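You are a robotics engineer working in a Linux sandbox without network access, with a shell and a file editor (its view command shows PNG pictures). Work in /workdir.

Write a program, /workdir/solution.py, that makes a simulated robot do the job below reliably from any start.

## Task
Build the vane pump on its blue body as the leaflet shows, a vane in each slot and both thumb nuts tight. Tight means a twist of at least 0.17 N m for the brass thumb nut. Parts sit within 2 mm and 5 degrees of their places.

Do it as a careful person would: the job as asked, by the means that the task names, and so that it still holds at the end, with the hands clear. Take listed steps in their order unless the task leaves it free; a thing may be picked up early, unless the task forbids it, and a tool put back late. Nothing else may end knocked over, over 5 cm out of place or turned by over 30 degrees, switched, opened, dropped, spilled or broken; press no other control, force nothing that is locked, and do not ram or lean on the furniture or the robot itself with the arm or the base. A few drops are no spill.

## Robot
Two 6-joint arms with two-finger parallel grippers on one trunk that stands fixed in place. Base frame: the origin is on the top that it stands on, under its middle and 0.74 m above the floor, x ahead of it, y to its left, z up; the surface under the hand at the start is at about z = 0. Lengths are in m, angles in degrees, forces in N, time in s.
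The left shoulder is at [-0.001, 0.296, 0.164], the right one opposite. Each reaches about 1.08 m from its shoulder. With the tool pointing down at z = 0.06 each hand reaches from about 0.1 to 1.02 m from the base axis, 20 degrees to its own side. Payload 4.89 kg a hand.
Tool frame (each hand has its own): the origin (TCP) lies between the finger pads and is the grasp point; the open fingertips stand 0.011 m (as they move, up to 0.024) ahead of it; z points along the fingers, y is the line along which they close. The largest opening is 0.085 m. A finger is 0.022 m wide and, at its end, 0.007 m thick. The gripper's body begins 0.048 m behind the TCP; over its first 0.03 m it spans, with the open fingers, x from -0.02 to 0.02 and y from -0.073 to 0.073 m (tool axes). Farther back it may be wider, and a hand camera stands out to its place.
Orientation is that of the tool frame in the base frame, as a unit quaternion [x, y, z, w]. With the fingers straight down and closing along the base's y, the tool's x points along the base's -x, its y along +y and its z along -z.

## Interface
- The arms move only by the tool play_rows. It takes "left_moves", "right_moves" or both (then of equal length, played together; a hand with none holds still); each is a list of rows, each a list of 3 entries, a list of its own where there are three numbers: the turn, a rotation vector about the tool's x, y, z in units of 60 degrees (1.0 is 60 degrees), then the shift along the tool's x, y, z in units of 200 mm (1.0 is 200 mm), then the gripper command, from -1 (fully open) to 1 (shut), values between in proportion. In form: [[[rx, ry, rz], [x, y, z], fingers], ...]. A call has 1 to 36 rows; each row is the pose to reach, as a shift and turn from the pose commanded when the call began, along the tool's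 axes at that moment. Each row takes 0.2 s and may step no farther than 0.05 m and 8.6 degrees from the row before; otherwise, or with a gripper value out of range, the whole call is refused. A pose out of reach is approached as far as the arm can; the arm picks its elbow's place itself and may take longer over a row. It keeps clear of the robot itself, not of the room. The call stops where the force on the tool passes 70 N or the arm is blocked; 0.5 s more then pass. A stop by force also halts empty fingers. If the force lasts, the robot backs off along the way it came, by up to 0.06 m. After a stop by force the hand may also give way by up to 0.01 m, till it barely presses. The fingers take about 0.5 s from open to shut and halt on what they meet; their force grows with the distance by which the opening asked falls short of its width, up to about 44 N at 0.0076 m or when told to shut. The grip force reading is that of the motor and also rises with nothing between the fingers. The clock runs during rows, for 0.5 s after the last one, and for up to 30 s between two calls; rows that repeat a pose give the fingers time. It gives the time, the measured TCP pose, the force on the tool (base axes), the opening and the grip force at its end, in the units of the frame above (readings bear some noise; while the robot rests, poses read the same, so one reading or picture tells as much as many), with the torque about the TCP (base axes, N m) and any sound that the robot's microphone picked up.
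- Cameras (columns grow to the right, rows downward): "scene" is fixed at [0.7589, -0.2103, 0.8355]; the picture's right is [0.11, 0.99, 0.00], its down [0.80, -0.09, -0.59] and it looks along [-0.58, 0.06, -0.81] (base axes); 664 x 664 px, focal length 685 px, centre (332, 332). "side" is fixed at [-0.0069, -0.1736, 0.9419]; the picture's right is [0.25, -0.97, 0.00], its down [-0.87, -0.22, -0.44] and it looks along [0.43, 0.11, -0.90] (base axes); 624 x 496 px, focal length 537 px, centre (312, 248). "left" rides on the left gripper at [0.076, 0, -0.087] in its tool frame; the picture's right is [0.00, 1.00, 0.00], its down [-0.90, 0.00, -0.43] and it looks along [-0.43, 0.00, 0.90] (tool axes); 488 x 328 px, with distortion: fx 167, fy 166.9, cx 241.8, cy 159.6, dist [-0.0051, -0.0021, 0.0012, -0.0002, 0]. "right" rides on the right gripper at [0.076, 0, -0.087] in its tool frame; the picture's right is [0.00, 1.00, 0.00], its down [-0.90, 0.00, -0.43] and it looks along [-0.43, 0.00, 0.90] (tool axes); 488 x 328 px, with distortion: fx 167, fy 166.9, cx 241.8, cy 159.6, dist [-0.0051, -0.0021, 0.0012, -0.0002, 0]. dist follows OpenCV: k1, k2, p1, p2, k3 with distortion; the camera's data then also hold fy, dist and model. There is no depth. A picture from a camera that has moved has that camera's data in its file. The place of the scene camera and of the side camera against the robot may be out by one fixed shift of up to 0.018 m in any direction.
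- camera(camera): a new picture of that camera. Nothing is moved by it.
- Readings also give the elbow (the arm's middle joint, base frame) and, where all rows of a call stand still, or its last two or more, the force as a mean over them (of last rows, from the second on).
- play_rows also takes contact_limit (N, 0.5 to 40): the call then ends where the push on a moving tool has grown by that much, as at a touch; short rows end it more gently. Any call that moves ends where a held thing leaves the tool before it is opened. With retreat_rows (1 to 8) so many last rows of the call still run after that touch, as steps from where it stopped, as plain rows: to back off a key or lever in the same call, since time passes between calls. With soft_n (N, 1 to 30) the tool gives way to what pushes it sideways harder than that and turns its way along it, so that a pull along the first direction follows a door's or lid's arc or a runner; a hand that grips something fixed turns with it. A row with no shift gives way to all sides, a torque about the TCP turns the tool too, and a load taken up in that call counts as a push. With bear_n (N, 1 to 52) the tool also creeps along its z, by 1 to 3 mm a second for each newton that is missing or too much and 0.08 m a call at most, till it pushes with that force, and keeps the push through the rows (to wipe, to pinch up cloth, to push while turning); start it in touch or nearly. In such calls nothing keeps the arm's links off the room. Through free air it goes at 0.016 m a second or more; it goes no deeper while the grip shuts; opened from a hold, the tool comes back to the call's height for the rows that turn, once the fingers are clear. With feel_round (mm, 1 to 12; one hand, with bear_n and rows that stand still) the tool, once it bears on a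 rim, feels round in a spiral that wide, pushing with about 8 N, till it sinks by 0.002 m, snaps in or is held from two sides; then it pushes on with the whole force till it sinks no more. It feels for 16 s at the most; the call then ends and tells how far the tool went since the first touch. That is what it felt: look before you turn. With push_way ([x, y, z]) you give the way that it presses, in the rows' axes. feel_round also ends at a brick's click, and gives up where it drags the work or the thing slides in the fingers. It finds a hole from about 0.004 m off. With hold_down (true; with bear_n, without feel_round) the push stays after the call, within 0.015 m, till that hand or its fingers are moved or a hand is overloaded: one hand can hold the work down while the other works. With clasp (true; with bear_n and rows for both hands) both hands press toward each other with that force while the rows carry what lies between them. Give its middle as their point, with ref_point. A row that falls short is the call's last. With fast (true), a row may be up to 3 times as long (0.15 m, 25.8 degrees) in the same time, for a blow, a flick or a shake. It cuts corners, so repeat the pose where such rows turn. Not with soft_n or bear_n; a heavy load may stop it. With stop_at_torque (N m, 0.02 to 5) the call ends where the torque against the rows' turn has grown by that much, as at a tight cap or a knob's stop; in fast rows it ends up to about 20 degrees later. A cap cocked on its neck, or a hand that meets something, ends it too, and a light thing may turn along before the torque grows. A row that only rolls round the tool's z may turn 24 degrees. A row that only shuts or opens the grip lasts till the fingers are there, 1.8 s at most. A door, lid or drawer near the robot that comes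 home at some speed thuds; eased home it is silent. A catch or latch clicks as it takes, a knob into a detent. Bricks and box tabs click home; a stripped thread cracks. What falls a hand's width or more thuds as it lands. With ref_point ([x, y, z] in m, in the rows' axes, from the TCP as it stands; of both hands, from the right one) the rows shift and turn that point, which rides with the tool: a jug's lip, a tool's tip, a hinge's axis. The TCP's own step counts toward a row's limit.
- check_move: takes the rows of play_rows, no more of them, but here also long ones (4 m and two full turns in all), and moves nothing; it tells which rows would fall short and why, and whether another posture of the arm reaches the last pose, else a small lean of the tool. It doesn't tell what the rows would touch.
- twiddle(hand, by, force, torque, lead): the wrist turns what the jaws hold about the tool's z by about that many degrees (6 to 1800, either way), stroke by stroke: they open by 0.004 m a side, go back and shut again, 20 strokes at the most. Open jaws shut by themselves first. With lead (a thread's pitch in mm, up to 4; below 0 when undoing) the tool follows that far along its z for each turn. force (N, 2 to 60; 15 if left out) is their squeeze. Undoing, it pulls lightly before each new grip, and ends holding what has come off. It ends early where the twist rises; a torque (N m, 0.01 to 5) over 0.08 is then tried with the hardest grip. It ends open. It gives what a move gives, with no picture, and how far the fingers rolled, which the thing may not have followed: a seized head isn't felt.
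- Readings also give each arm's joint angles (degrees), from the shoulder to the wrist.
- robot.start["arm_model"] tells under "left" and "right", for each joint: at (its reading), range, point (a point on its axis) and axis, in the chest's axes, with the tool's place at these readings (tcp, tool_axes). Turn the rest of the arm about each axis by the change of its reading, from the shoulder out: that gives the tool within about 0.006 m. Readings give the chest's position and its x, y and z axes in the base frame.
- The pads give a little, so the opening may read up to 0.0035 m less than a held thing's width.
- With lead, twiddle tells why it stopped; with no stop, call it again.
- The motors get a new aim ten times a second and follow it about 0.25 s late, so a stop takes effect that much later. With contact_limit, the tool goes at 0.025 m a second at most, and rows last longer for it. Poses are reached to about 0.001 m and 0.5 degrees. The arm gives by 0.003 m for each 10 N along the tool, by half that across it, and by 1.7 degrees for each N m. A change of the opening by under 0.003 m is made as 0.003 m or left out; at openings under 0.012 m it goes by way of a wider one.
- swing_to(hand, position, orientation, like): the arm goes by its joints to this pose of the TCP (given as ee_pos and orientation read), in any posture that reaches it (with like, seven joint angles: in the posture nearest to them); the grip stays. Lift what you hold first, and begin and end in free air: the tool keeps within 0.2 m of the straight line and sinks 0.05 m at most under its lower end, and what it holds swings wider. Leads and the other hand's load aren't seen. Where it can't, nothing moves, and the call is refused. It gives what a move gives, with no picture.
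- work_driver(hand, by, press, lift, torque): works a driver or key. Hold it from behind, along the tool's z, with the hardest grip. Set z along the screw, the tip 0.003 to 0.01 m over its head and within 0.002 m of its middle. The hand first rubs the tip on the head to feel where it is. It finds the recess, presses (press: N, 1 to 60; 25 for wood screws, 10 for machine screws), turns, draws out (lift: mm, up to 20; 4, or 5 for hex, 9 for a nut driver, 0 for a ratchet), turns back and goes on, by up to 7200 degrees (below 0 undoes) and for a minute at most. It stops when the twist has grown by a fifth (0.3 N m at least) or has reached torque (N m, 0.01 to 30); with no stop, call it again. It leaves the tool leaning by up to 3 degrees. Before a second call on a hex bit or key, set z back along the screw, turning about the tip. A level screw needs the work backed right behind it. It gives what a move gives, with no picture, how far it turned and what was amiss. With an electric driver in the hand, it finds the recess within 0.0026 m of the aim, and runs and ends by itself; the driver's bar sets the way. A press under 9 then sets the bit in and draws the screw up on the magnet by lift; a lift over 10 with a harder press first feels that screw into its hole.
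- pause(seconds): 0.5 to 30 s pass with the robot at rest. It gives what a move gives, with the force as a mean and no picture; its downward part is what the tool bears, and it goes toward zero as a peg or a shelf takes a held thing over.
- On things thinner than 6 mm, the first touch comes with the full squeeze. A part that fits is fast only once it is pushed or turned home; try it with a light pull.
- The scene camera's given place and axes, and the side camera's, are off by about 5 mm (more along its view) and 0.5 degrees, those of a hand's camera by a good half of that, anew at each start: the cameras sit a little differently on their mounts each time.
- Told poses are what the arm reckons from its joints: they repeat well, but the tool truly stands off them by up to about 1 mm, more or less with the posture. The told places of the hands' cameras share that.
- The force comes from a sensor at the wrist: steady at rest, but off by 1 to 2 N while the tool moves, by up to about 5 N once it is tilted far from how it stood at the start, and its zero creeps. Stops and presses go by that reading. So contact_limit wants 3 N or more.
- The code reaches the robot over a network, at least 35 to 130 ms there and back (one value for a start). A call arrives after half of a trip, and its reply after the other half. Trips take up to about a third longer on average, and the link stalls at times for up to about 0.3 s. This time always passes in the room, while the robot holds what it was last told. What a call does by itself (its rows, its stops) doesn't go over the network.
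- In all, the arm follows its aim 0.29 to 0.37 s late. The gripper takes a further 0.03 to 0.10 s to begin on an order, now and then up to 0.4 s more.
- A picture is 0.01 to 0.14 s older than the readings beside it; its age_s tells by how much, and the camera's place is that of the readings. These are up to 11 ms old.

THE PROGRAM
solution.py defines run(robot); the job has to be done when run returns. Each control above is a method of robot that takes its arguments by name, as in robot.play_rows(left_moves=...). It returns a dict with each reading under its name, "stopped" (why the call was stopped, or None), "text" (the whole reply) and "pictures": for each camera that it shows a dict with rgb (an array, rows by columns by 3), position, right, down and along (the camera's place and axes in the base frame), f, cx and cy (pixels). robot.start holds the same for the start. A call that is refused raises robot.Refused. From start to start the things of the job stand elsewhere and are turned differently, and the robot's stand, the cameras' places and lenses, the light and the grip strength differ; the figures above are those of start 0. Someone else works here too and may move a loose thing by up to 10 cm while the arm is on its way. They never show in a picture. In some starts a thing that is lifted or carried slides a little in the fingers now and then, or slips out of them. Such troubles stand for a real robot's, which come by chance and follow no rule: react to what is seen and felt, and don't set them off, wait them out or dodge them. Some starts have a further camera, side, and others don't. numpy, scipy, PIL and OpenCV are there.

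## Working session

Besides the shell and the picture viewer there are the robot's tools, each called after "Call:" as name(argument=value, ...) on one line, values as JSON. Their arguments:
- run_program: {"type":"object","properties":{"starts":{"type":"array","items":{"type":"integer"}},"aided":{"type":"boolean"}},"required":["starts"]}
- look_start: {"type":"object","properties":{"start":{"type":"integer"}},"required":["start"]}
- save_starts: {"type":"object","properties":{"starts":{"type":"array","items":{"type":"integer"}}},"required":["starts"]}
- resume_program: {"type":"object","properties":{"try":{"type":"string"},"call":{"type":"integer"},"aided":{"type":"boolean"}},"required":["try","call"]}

Start 0 reads:
time_s: 0.0
left_ee_pos: [0.5607, 0.0244, 0.347]
left_orientation: [0.0, 1.0, 0.001, 0.002]
left_wrist_force: [0.0, 0.0, 0.0]
left_moment: [0.0, 0.0, 0.0]
left_opening: 0.0851
left_finger_force: 0.0
left_joint angles: [26.2, 18.1, 0.0, 68.8, 87.0, 90.2, 26.3]
left_elbow: [0.176, 0.355, 0.5681]
right_ee_pos: [0.4301, -0.4142, 0.3257]
right_orientation: [0.0, 1.0, 0.0, 0.001]
right_wrist_force: [0.0, 0.0, 0.0]
right_moment: [0.0, 0.0, 0.0]
right_opening: 0.0851
right_finger_force: 0.1
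right_joint angles: [-20.3, -20.2, 0.0, 109.5, 89.4, 90.0, -20.3]
right_elbow: [-0.0759, -0.3619, 0.563]
chest position: [0.0001, 0.0, 0.1639]
chest axes: [[1.0, -0.0004, 0.0], [0.0004, 1.0, 0.0], [0.0, 0.0, 1.0]]
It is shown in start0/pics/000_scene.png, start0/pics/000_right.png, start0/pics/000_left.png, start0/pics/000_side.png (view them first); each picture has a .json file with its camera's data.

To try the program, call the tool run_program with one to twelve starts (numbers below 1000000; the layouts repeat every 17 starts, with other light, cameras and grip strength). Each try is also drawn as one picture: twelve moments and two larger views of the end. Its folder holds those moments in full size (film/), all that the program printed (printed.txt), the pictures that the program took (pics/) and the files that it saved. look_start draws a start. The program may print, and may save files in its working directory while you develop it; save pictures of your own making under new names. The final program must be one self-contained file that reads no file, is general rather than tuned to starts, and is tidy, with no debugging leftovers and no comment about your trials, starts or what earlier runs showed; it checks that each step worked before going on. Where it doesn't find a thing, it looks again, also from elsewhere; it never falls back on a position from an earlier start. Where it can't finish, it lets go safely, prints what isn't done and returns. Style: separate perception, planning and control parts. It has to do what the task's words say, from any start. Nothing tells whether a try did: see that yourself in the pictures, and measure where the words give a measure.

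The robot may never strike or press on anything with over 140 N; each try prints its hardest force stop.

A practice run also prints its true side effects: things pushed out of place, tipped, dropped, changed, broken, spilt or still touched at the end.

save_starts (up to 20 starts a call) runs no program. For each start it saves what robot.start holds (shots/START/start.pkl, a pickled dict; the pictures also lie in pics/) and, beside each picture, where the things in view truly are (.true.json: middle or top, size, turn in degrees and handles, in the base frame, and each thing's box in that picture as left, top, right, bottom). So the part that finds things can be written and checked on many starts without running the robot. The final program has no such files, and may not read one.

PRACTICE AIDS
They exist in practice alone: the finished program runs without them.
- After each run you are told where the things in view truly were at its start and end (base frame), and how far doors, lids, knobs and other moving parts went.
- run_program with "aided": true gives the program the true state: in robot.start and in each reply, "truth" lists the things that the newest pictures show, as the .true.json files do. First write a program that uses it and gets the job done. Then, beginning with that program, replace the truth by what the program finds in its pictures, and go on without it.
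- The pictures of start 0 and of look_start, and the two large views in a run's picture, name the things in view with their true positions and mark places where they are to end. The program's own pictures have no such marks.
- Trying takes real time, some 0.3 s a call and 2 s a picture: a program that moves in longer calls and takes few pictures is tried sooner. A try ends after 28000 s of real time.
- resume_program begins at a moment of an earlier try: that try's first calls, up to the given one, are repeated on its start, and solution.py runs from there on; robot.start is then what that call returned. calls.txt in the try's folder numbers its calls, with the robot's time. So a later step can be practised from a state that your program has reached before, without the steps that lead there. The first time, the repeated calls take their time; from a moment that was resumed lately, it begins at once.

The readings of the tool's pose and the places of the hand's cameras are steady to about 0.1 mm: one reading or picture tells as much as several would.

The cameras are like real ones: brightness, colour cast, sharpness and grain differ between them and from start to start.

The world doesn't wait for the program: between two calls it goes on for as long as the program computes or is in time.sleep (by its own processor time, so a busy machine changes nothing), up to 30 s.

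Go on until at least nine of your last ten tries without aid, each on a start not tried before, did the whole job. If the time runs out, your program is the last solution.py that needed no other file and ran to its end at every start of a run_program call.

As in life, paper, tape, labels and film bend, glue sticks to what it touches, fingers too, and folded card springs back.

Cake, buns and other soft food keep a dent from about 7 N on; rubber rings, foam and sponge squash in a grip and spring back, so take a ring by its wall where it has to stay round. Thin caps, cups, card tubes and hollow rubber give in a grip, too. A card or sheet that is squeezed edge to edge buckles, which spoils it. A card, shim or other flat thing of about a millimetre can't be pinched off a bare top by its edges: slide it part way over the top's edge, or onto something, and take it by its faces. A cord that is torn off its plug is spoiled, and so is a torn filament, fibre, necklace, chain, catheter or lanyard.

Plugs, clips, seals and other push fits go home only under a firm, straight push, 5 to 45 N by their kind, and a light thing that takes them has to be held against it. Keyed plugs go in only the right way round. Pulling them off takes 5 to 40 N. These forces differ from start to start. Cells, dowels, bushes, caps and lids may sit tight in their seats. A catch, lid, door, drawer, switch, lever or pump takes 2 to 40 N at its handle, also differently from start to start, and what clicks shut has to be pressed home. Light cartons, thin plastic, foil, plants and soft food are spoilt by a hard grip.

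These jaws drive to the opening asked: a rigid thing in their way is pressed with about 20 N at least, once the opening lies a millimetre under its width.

```bash
cd /workdir; ls -laR . | head -50; cat start0/pics/*.json; nproc; free -g; python3 -c "import numpy, scipy, cv2, PIL; print(numpy.__version__, scipy.__version__, cv2.__version__, PIL.__version__)"
```

```text
.:
total 16
drwxr-xr-x  4 agent agent 4096 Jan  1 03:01 .
drwxr-xr-x 22 root  root  4096 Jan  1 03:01 ..
drwxr-xr-x  2 agent agent 4096 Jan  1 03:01 pics
drwxr-xr-x  3 agent agent 4096 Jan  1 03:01 start0

./pics:
total 8
drwxr-xr-x 2 agent agent 4096 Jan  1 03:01 .
drwxr-xr-x 4 agent agent 4096 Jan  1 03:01 ..

./start0:
total 12
drwxr-xr-x 3 agent agent 4096 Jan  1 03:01 .
drwxr-xr-x 4 agent agent 4096 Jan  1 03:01 ..
drwxr-xr-x 2 agent agent 4096 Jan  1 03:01 pics

./start0/pics:
total 1736
drwxr-xr-x 2 agent agent   4096 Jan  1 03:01 .
drwxr-xr-x 3 agent agent   4096 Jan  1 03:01 ..
-rw-r--r-- 1 agent agent    274 Jan  1  1970 000_left.json
-rw-r--r-- 1 agent agent 268416 Jan  1  1970 000_left.png
-rw-r--r-- 1 agent agent    277 Jan  1  1970 000_right.json
-rw-r--r-- 1 agent agent 290768 Jan  1  1970 000_right.png
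-rw-r--r-- 1 agent agent    197 Jan  1  1970 000_scene.json
-rw-r--r-- 1 agent agent 700435 Jan  1  1970 000_scene.png
-rw-r--r-- 1 agent agent    197 Jan  1  1970 000_side.json
-rw-r--r-- 1 agent agent 485180 Jan  1  1970 000_side.png
{"position": [0.4842, 0.0245, 0.4329], "right": [-0.0002, 1.0, 0.0013], "down": [0.9014, -0.0003, 0.433], "along": [0.433, 0.0013, -0.9014], "f": 167.0, "cx": 241.8, "cy": 159.6, "fy": 166.9, "dist": [-0.0051, -0.0021, 0.0012, -0.0002, 0], "model": "radial", "age_s": 0.038}{"position": [0.3543, -0.4145, 0.4125], "right": [0.001, 1.0, -0.0013], "down": [0.9021, -0.0003, 0.4315], "along": [0.4315, -0.0016, -0.9021], "f": 167.0, "cx": 241.8, "cy": 159.6, "fy": 166.9, "dist": [-0.0051, -0.0021, 0.0012, -0.0002, 0], "model": "radial", "age_s": 0.022}{"position": [0.7589, -0.2103, 0.8355], "right": [0.1062, 0.9943, 0.0], "down": [0.8048, -0.086, -0.5872], "along": [-0.5839, 0.0624, -0.8094], "f": 685.1, "cx": 332.0, "cy": 332.0, "age_s": 0.042}{"position": [-0.0069, -0.1736, 0.9419], "right": [0.2472, -0.969, 0.0], "down": [-0.8683, -0.2216, -0.4437], "along": [0.43, 0.1097, -0.8962], "f": 537.0, "cx": 312.0, "cy": 248.0, "age_s": 0.036}2
               total        used        free      shared  buff/cache   available
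Mem:               3           0           3           0           0           3
Swap:              0           0           0
2.3.5 1.16.1 4.12.0 12.3.0
```

View /workdir/start0/pics/000_scene.png

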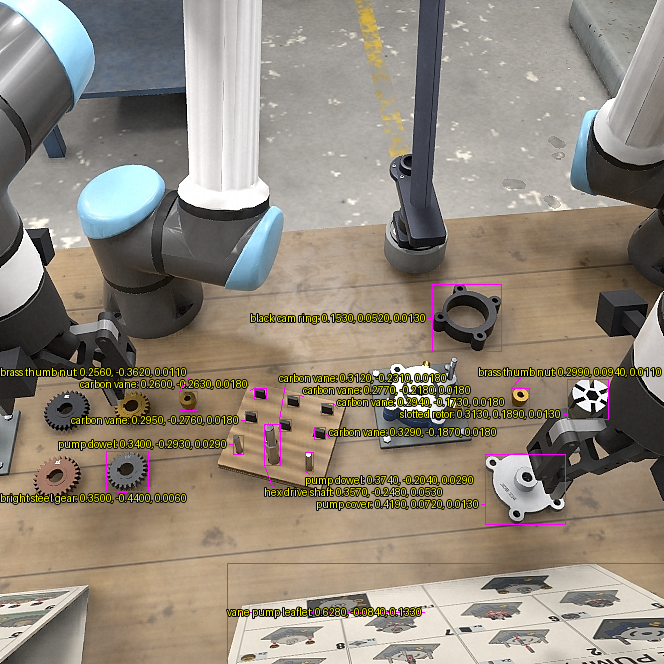

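View /workdir/start0/pics/000_side.png

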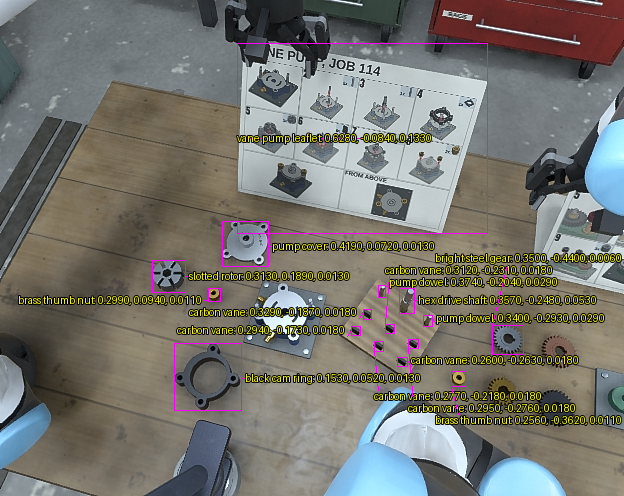

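View /workdir/start0/pics/000_left.png

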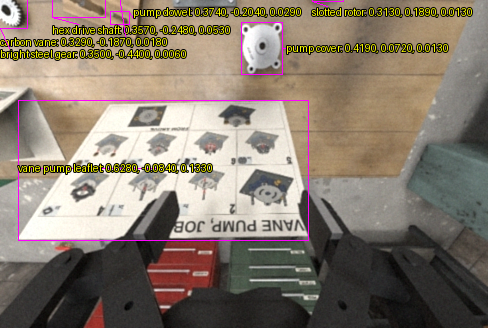

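View /workdir/start0/pics/000_right.png

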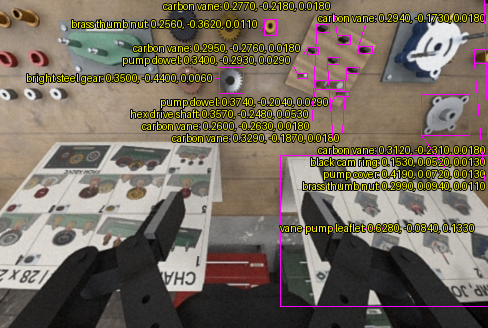

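Call:
save_starts(starts=[0,1,2,3,4,5,6,7,8,9,10,11,12,13,14,15,16])

```text
shots/0: start.pkl, pics/000_scene.true.json, pics/000_right.true.json, pics/000_left.true.json, pics/000_side.true.json
shots/1: start.pkl, pics/000_scene.true.json, pics/000_right.true.json, pics/000_left.true.json, pics/000_side.true.json
shots/2: start.pkl, pics/000_scene.true.json, pics/000_right.true.json, pics/000_left.true.json, pics/000_side.true.json
shots/3: start.pkl, pics/000_scene.true.json, pics/000_right.true.json, pics/000_left.true.json, pics/000_side.true.json
shots/4: start.pkl, pics/000_scene.true.json, pics/000_right.true.json, pics/000_left.true.json, pics/000_side.true.json
shots/5: start.pkl, pics/000_scene.true.json, pics/000_right.true.json, pics/000_left.true.json, pics/000_side.true.json
shots/6: start.pkl, pics/000_scene.true.json, pics/000_right.true.json, pics/000_left.true.json, pics/000_side.true.json
shots/7: start.pkl, pics/000_scene.true.json, pics/000_right.true.json, pics/000_left.true.json, pics/000_side.true.json
shots/8: start.pkl, pics/000_scene.true.json, pics/000_right.true.json, pics/000_left.true.json, pics/000_side.true.json
shots/9: start.pkl, pics/000_scene.true.json, pics/000_right.true.json, pics/000_left.true.json, pics/000_side.true.json
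shots/10: start.pkl, pics/000_scene.true.json, pics/000_right.true.json, pics/000_left.true.json, pics/000_side.true.json
shots/11: start.pkl, pics/000_scene.true.json, pics/000_right.true.json, pics/000_left.true.json, pics/000_side.true.json
shots/12: start.pkl, pics/000_scene.true.json, pics/000_right.true.json, pics/000_left.true.json, pics/000_side.true.json
shots/13: start.pkl, pics/000_scene.true.json, pics/000_right.true.json, pics/000_left.true.json, pics/000_side.true.json
shots/14: start.pkl, pics/000_scene.true.json, pics/000_right.true.json, pics/000_left.true.json, pics/000_side.true.json
shots/15: start.pkl, pics/000_scene.true.json, pics/000_right.true.json, pics/000_left.true.json, pics/000_side.true.json
shots/16: start.pkl, pics/000_scene.true.json, pics/000_right.true.json, pics/000_left.true.json, pics/000_side.true.json
```

```bash
cd /workdir; ls shots/0 shots/0/pics; python3 - <<'E'
import pickle, json
d=pickle.load(open('shots/0/start.pkl','rb'))
for k,v in d.items():
    if k=='pictures':
        for c,p in v.items(): print(c,{a:(b if a!='rgb' else b.shape) for a,b in p.items()})
    else: print(k,':',v)
for t in json.load(open('shots/0/pics/000_scene.true.json')): print(t)
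E
```

```text
shots/0:
pics
start.pkl

shots/0/pics:
000_left.json
000_left.png
000_left.true.json
000_right.json
000_right.png
000_right.true.json
000_scene.json
000_scene.png
000_scene.true.json
000_side.json
000_side.png
000_side.true.json
stopped : None
text : time_s: 0.0
left_ee_pos: [0.5607, 0.0244, 0.347]
left_orientation: [0.0, 1.0, 0.001, 0.002]
left_wrist_force: [0.0, 0.0, 0.0]
left_moment: [0.0, 0.0, 0.0]
left_opening: 0.0851
left_finger_force: 0.0
left_joint angles: [26.2, 18.1, 0.0, 68.8, 87.0, 90.2, 26.3]
left_elbow: [0.176, 0.355, 0.5681]
right_ee_pos: [0.4301, -0.4142, 0.3257]
right_orientation: [0.0, 1.0, 0.0, 0.001]
right_wrist_force: [0.0, 0.0, 0.0]
right_moment: [0.0, 0.0, 0.0]
right_opening: 0.0851
right_finger_force: 0.1
right_joint angles: [-20.3, -20.2, 0.0, 109.5, 89.4, 90.0, -20.3]
right_elbow: [-0.0759, -0.3619, 0.563]
chest position: [0.0001, 0.0, 0.1639]
chest axes: [[1.0, -0.0004, 0.0], [0.0004, 1.0, 0.0], [0.0, 0.0, 1.0]]
time_s : 0.0
left_ee_pos : [0.5607, 0.0244, 0.347]
left_orientation : [0.0, 1.0, 0.001, 0.002]
left_wrist_force : [0.0, 0.0, 0.0]
left_moment : [0.0, 0.0, 0.0]
left_opening : 0.0851
left_finger_force : 0.0
left_joint angles : [26.2, 18.1, 0.0, 68.8, 87.0, 90.2, 26.3]
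left_elbow : [0.176, 0.355, 0.5681]
right_ee_pos : [0.4301, -0.4142, 0.3257]
right_orientation : [0.0, 1.0, 0.0, 0.001]
right_wrist_force : [0.0, 0.0, 0.0]
right_moment : [0.0, 0.0, 0.0]
right_opening : 0.0851
right_finger_force : 0.1
right_joint angles : [-20.3, -20.2, 0.0, 109.5, 89.4, 90.0, -20.3]
right_elbow : [-0.0759, -0.3619, 0.563]
chest position : [0.0001, 0.0, 0.1639]
chest axes : [[1.0, -0.0004, 0.0], [0.0004, 1.0, 0.0], [0.0, 0.0, 1.0]]
scene {'position': array([ 0.7589, -0.2103,  0.8355]), 'right': array([0.1062, 0.9943, 0.    ]), 'down': array([ 0.8048, -0.086 , -0.5872]), 'along': array([-0.5839,  0.0624, -0.8094]), 'f': 685.1, 'cx': 332.0, 'cy': 332.0, 'age_s': 0.042, 'rgb': (664, 664, 3)}
right {'position': array([ 0.3543, -0.4145,  0.4125]), 'right': array([ 0.001 ,  1.    , -0.0013]), 'down': array([ 9.021e-01, -3.000e-04,  4.315e-01]), 'along': array([ 0.4315, -0.0016, -0.9021]), 'f': 167.0, 'cx': 241.8, 'cy': 159.6, 'fy': 166.9, 'dist': array([-0.0051, -0.0021,  0.0012, -0.0002,  0.    ]), 'model': 'radial', 'age_s': 0.022, 'rgb': (328, 488, 3)}
left {'position': array([0.4842, 0.0245, 0.4329]), 'right': array([-2.0e-04,  1.0e+00,  1.3e-03]), 'down': array([ 9.014e-01, -3.000e-04,  4.330e-01]), 'along': array([ 0.433 ,  0.0013, -0.9014]), 'f': 167.0, 'cx': 241.8, 'cy': 159.6, 'fy': 166.9, 'dist': array([-0.0051, -0.0021,  0.0012, -0.0002,  0.    ]), 'model': 'radial', 'age_s': 0.038, 'rgb': (328, 488, 3)}
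side {'position': array([-0.0069, -0.1736,  0.9419]), 'right': array([ 0.2472, -0.969 ,  0.    ]), 'down': array([-0.8683, -0.2216, -0.4437]), 'along': array([ 0.43  ,  0.1097, -0.8962]), 'f': 537.0, 'cx': 312.0, 'cy': 248.0, 'age_s': 0.036, 'rgb': (496, 624, 3)}
arm_model : {'left': {'at': [26.24, 18.12, 0.0, 68.78, 86.98, 90.19, 26.29], 'range': [[-170.0, 170.0], [-95.0, 112.0], [0.0, 0.0], [2.0, 164.0], [-66.0, 273.0], [-170.0, 170.0], [-175.0, 175.0]], 'point': [[0.06, 0.42, 0.0], [-0.001, 0.2962, 0.0], [-0.001, 0.2962, 0.0], [0.1755, 0.3553, 0.4039], [0.5266, 0.1822, 0.4251], [0.4704, 0.0683, 0.4251], [0.5604, 0.0243, 0.3253]], 'axis': [[0.0, 0.0, -1.0], [0.4422, 0.8969, 0.0], [0.0, 0.0, 0.0], [0.4422, 0.8969, 0.0], [-0.4422, -0.8969, 0.0], [0.8969, -0.4422, 0.0015], [-0.0028, -0.0024, 1.0]], 'slides': [False, False, False, False, False, False, False], 'tcp': [0.5608, 0.0246, 0.1832], 'tool_axes': [[-1.0, -0.0008, -0.0028], [-0.0009, 1.0, 0.0024], [0.0028, 0.0024, -1.0]]}, 'right': {'at': [-20.3, -20.25, 0.0, 109.53, 89.35, 90.01, -20.27], 'range': [[-170.0, 170.0], [-95.0, 112.0], [0.0, 0.0], [2.0, 164.0], [-66.0, 273.0], [-170.0, 170.0], [-175.0, 175.0]], 'point': [[0.06, -0.42, 0.0], [0.1079, -0.2906, 0.0], [0.1079, -0.2906, 0.0], [-0.0755, -0.3624, 0.3988], [0.2921, -0.4984, 0.4037], [0.3362, -0.3793, 0.4037], [0.4301, -0.414, 0.3038]], 'axis': [[0.0, 0.0, 1.0], [0.3469, 0.9379, 0.0], [0.0, 0.0, 0.0], [0.3469, 0.9379, 0.0], [-0.3469, -0.9379, 0.0], [-0.9379, 0.3469, -0.0013], [0.0012, -0.0006, -1.0]], 'slides': [False, False, False, False, False, False, False], 'tcp': [0.4302, -0.4141, 0.1618], 'tool_axes': [[-1.0, 0.0005, -0.0012], [0.0005, 1.0, -0.0006], [0.0012, -0.0006, -1.0]]}}
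time_s
things
```

```bash
cd /workdir; cat shots/0/pics/000_scene.true.json; echo; echo; cat shots/0/pics/000_side.true.json; python3 - <<'E'
from PIL import Image
import os
ims=[Image.open(f'shots/{i}/pics/000_scene.png') for i in range(17)]
print([i.size for i in ims]); print([os.path.exists(f'shots/{i}/pics/000_side.png') for i in range(17)])
for k in range(0,17,6):
    W=Image.new('RGB',(664*3,664*2))
    for j,im in enumerate(ims[k:k+6]): W.paste(im,((j%3)*664,(j//3)*664))
    W.save(f'/tmp/m{k}.png')
E
```

```text
{"time_s": 0.0, "things": [{"name": "pump dowel", "centre": [0.374, -0.204, 0.029], "size": [0.008, 0.008, 0.048], "yaw": 159.0, "tilt": 0, "foot_top_z": [0.005, 0.053], "box": [305, 452, 313, 471]}, {"name": "pump dowel", "centre": [0.34, -0.293, 0.029], "size": [0.008, 0.008, 0.048], "yaw": 159.0, "tilt": 0, "foot_top_z": [0.005, 0.053], "box": [233, 435, 243, 454]}, {"name": "hex drive shaft", "centre": [0.357, -0.248, 0.053], "size": [0.015, 0.017, 0.096], "yaw": -111.0, "tilt": 0, "foot_top_z": [0.005, 0.101], "box": [264, 424, 280, 465]}, {"name": "slotted rotor", "centre": [0.313, 0.189, 0.013], "size": [0.054, 0.053, 0.026], "yaw": 164.0, "tilt": 0, "foot_top_z": [0.0, 0.026], "box": [567, 379, 608, 419]}, {"name": "carbon vane", "centre": [0.294, -0.173, 0.018], "size": [0.015, 0.005, 0.026], "yaw": -111.0, "tilt": 0, "foot_top_z": [0.005, 0.031], "box": [321, 403, 333, 415]}, {"name": "carbon vane", "centre": [0.277, -0.218, 0.018], "size": [0.015, 0.005, 0.026], "yaw": -111.0, "tilt": 0, "foot_top_z": [0.005, 0.031], "box": [287, 395, 299, 407]}, {"name": "carbon vane", "centre": [0.26, -0.263, 0.018], "size": [0.015, 0.005, 0.026], "yaw": -111.0, "tilt": 0, "foot_top_z": [0.005, 0.031], "box": [254, 388, 266, 399]}, {"name": "carbon vane", "centre":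 [0.329, -0.187, 0.018], "size": [0.015, 0.005, 0.026], "yaw": -111.0, "tilt": 0, "foot_top_z": [0.005, 0.031], "box": [314, 427, 325, 439]}, {"name": "carbon vane", "centre": [0.312, -0.231, 0.018], "size": [0.015, 0.005, 0.026], "yaw": -111.0, "tilt": 0, "foot_top_z": [0.005, 0.031], "box": [279, 419, 291, 431]}, {"name": "carbon vane", "centre": [0.295, -0.276, 0.018], "size": [0.015, 0.005, 0.026], "yaw": -111.0, "tilt": 0, "foot_top_z": [0.005, 0.031], "box": [245, 411, 257, 423]}, {"name": "black cam ring", "centre": [0.153, 0.052, 0.013], "size": [0.105, 0.099, 0.026], "yaw": 166.0, "tilt": 0, "foot_top_z": [0.0, 0.026], "box": [432, 284, 501, 351]}, {"name": "pump cover", "centre": [0.419, 0.072, 0.013], "size": [0.105, 0.099, 0.025], "yaw": 28.0, "tilt": 0, "foot_top_z": [0.0, 0.025], "box": [485, 454, 565, 524]}, {"name": "brass thumb nut", "centre": [0.299, 0.094, 0.011], "size": [0.022, 0.021, 0.021], "yaw": -134.0, "tilt": 0, "foot_top_z": [0.0, 0.021], "box": [511, 388, 529, 407]}, {"name": "brass thumb nut", "centre": [0.256, -0.362, 0.011], "size": [0.022, 0.021, 0.021], "yaw": -28.0, "tilt": 0, "foot_top_z": [0.0, 0.021], "box": [179, 391, 197, 410]}, {"name": "vane pump leaflet", "centre": [0.628, -0.084, 0.133], "size": [0.42, 0.193, 0.265], "yaw": -89.0, "tilt": 0, "foot_top_z": [0.0, 0.265], "box": [227, 563, 664, 664]}, {"name": "bright steel gear", "centre": [0.35, -0.44, 0.006], "size": [0.052, 0.052, 0.012], "yaw": -91.0, "tilt": 0, "foot_top_z": [0.0, 0.012], "box": [106, 451, 148, 491]}]}

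{"time_s": 0.0, "things": [{"name": "pump dowel", "centre": [0.374, -0.204, 0.029], "size": [0.008, 0.008, 0.048], "yaw": 159.0, "tilt": 0, "foot_top_z": [0.005, 0.053], "box": [378, 285, 385, 297]}, {"name": "pump dowel", "centre": [0.34, -0.293, 0.029], "size": [0.008, 0.008, 0.048], "yaw": 159.0, "tilt": 0, "foot_top_z": [0.005, 0.053], "box": [423, 315, 432, 326]}, {"name": "hex drive shaft", "centre": [0.357, -0.248, 0.053], "size": [0.015, 0.017, 0.096], "yaw": -111.0, "tilt": 0, "foot_top_z": [0.005, 0.101], "box": [399, 288, 414, 313]}, {"name": "slotted rotor", "centre": [0.313, 0.189, 0.013], "size": [0.054, 0.053, 0.026], "yaw": 164.0, "tilt": 0, "foot_top_z": [0.0, 0.026], "box": [152, 260, 185, 292]}, {"name": "carbon vane", "centre": [0.294, -0.173, 0.018], "size": [0.015, 0.005, 0.026], "yaw": -111.0, "tilt": 0, "foot_top_z": [0.005, 0.031], "box": [351, 326, 360, 335]}, {"name": "carbon vane", "centre": [0.277, -0.218, 0.018], "size": [0.015, 0.005, 0.026], "yaw": -111.0, "tilt": 0, "foot_top_z": [0.005, 0.031], "box": [374, 341, 383, 351]}, {"name": "carbon vane", "centre": [0.26, -0.263, 0.018], "size": [0.015, 0.005, 0.026], "yaw": -111.0, "tilt": 0, "foot_top_z": [0.005, 0.031], "box": [397, 357, 407, 366]}, {"name": "carbon vane", "centre": [0.329, -0.187, 0.018], "size": [0.015, 0.005, 0.026], "yaw": -111.0, "tilt": 0, "foot_top_z": [0.005, 0.031], "box": [363, 309, 371, 319]}, {"name": "carbon vane", "centre": [0.312, -0.231, 0.018], "size": [0.015, 0.005, 0.026], "yaw": -111.0, "tilt": 0, "foot_top_z": [0.005, 0.031], "box": [385, 324, 394, 333]}, {"name": "carbon vane", "centre": [0.295, -0.276, 0.018], "size": [0.015, 0.005, 0.026], "yaw": -111.0, "tilt": 0, "foot_top_z": [0.005, 0.031], "box": [408, 339, 418, 348]}, {"name": "black cam ring", "centre":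 [0.153, 0.052, 0.013], "size": [0.105, 0.099, 0.026], "yaw": 166.0, "tilt": 0, "foot_top_z": [0.0, 0.026], "box": [174, 343, 241, 410]}, {"name": "pump cover", "centre": [0.419, 0.072, 0.013], "size": [0.105, 0.099, 0.025], "yaw": 28.0, "tilt": 0, "foot_top_z": [0.0, 0.025], "box": [222, 221, 268, 266]}, {"name": "brass thumb nut", "centre": [0.299, 0.094, 0.011], "size": [0.022, 0.021, 0.021], "yaw": -134.0, "tilt": 0, "foot_top_z": [0.0, 0.021], "box": [208, 288, 220, 301]}, {"name": "brass thumb nut", "centre": [0.256, -0.362, 0.011], "size": [0.022, 0.021, 0.021], "yaw": -28.0, "tilt": 0, "foot_top_z": [0.0, 0.021], "box": [451, 371, 465, 386]}, {"name": "vane pump leaflet", "centre": [0.628, -0.084, 0.133], "size": [0.42, 0.193, 0.265], "yaw": -89.0, "tilt": 0, "foot_top_z": [0.0, 0.265], "box": [237, 43, 487, 233]}, {"name": "bright steel gear", "centre": [0.35, -0.44, 0.006], "size": [0.052, 0.052, 0.012], "yaw": -91.0, "tilt": 0, "foot_top_z": [0.0, 0.012], "box": [492, 325, 523, 354]}]}[(664, 664), (664, 664), (664, 664), (664, 664), (664, 664), (664, 664), (664, 664), (664, 664), (664, 664), (664, 664), (664, 664), (664, 664), (664, 664), (664, 664), (664, 664), (664, 664), (664, 664)]
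[True, True, True, True, True, True, True, True, True, True, True, True, True, True, True, True, True]
```

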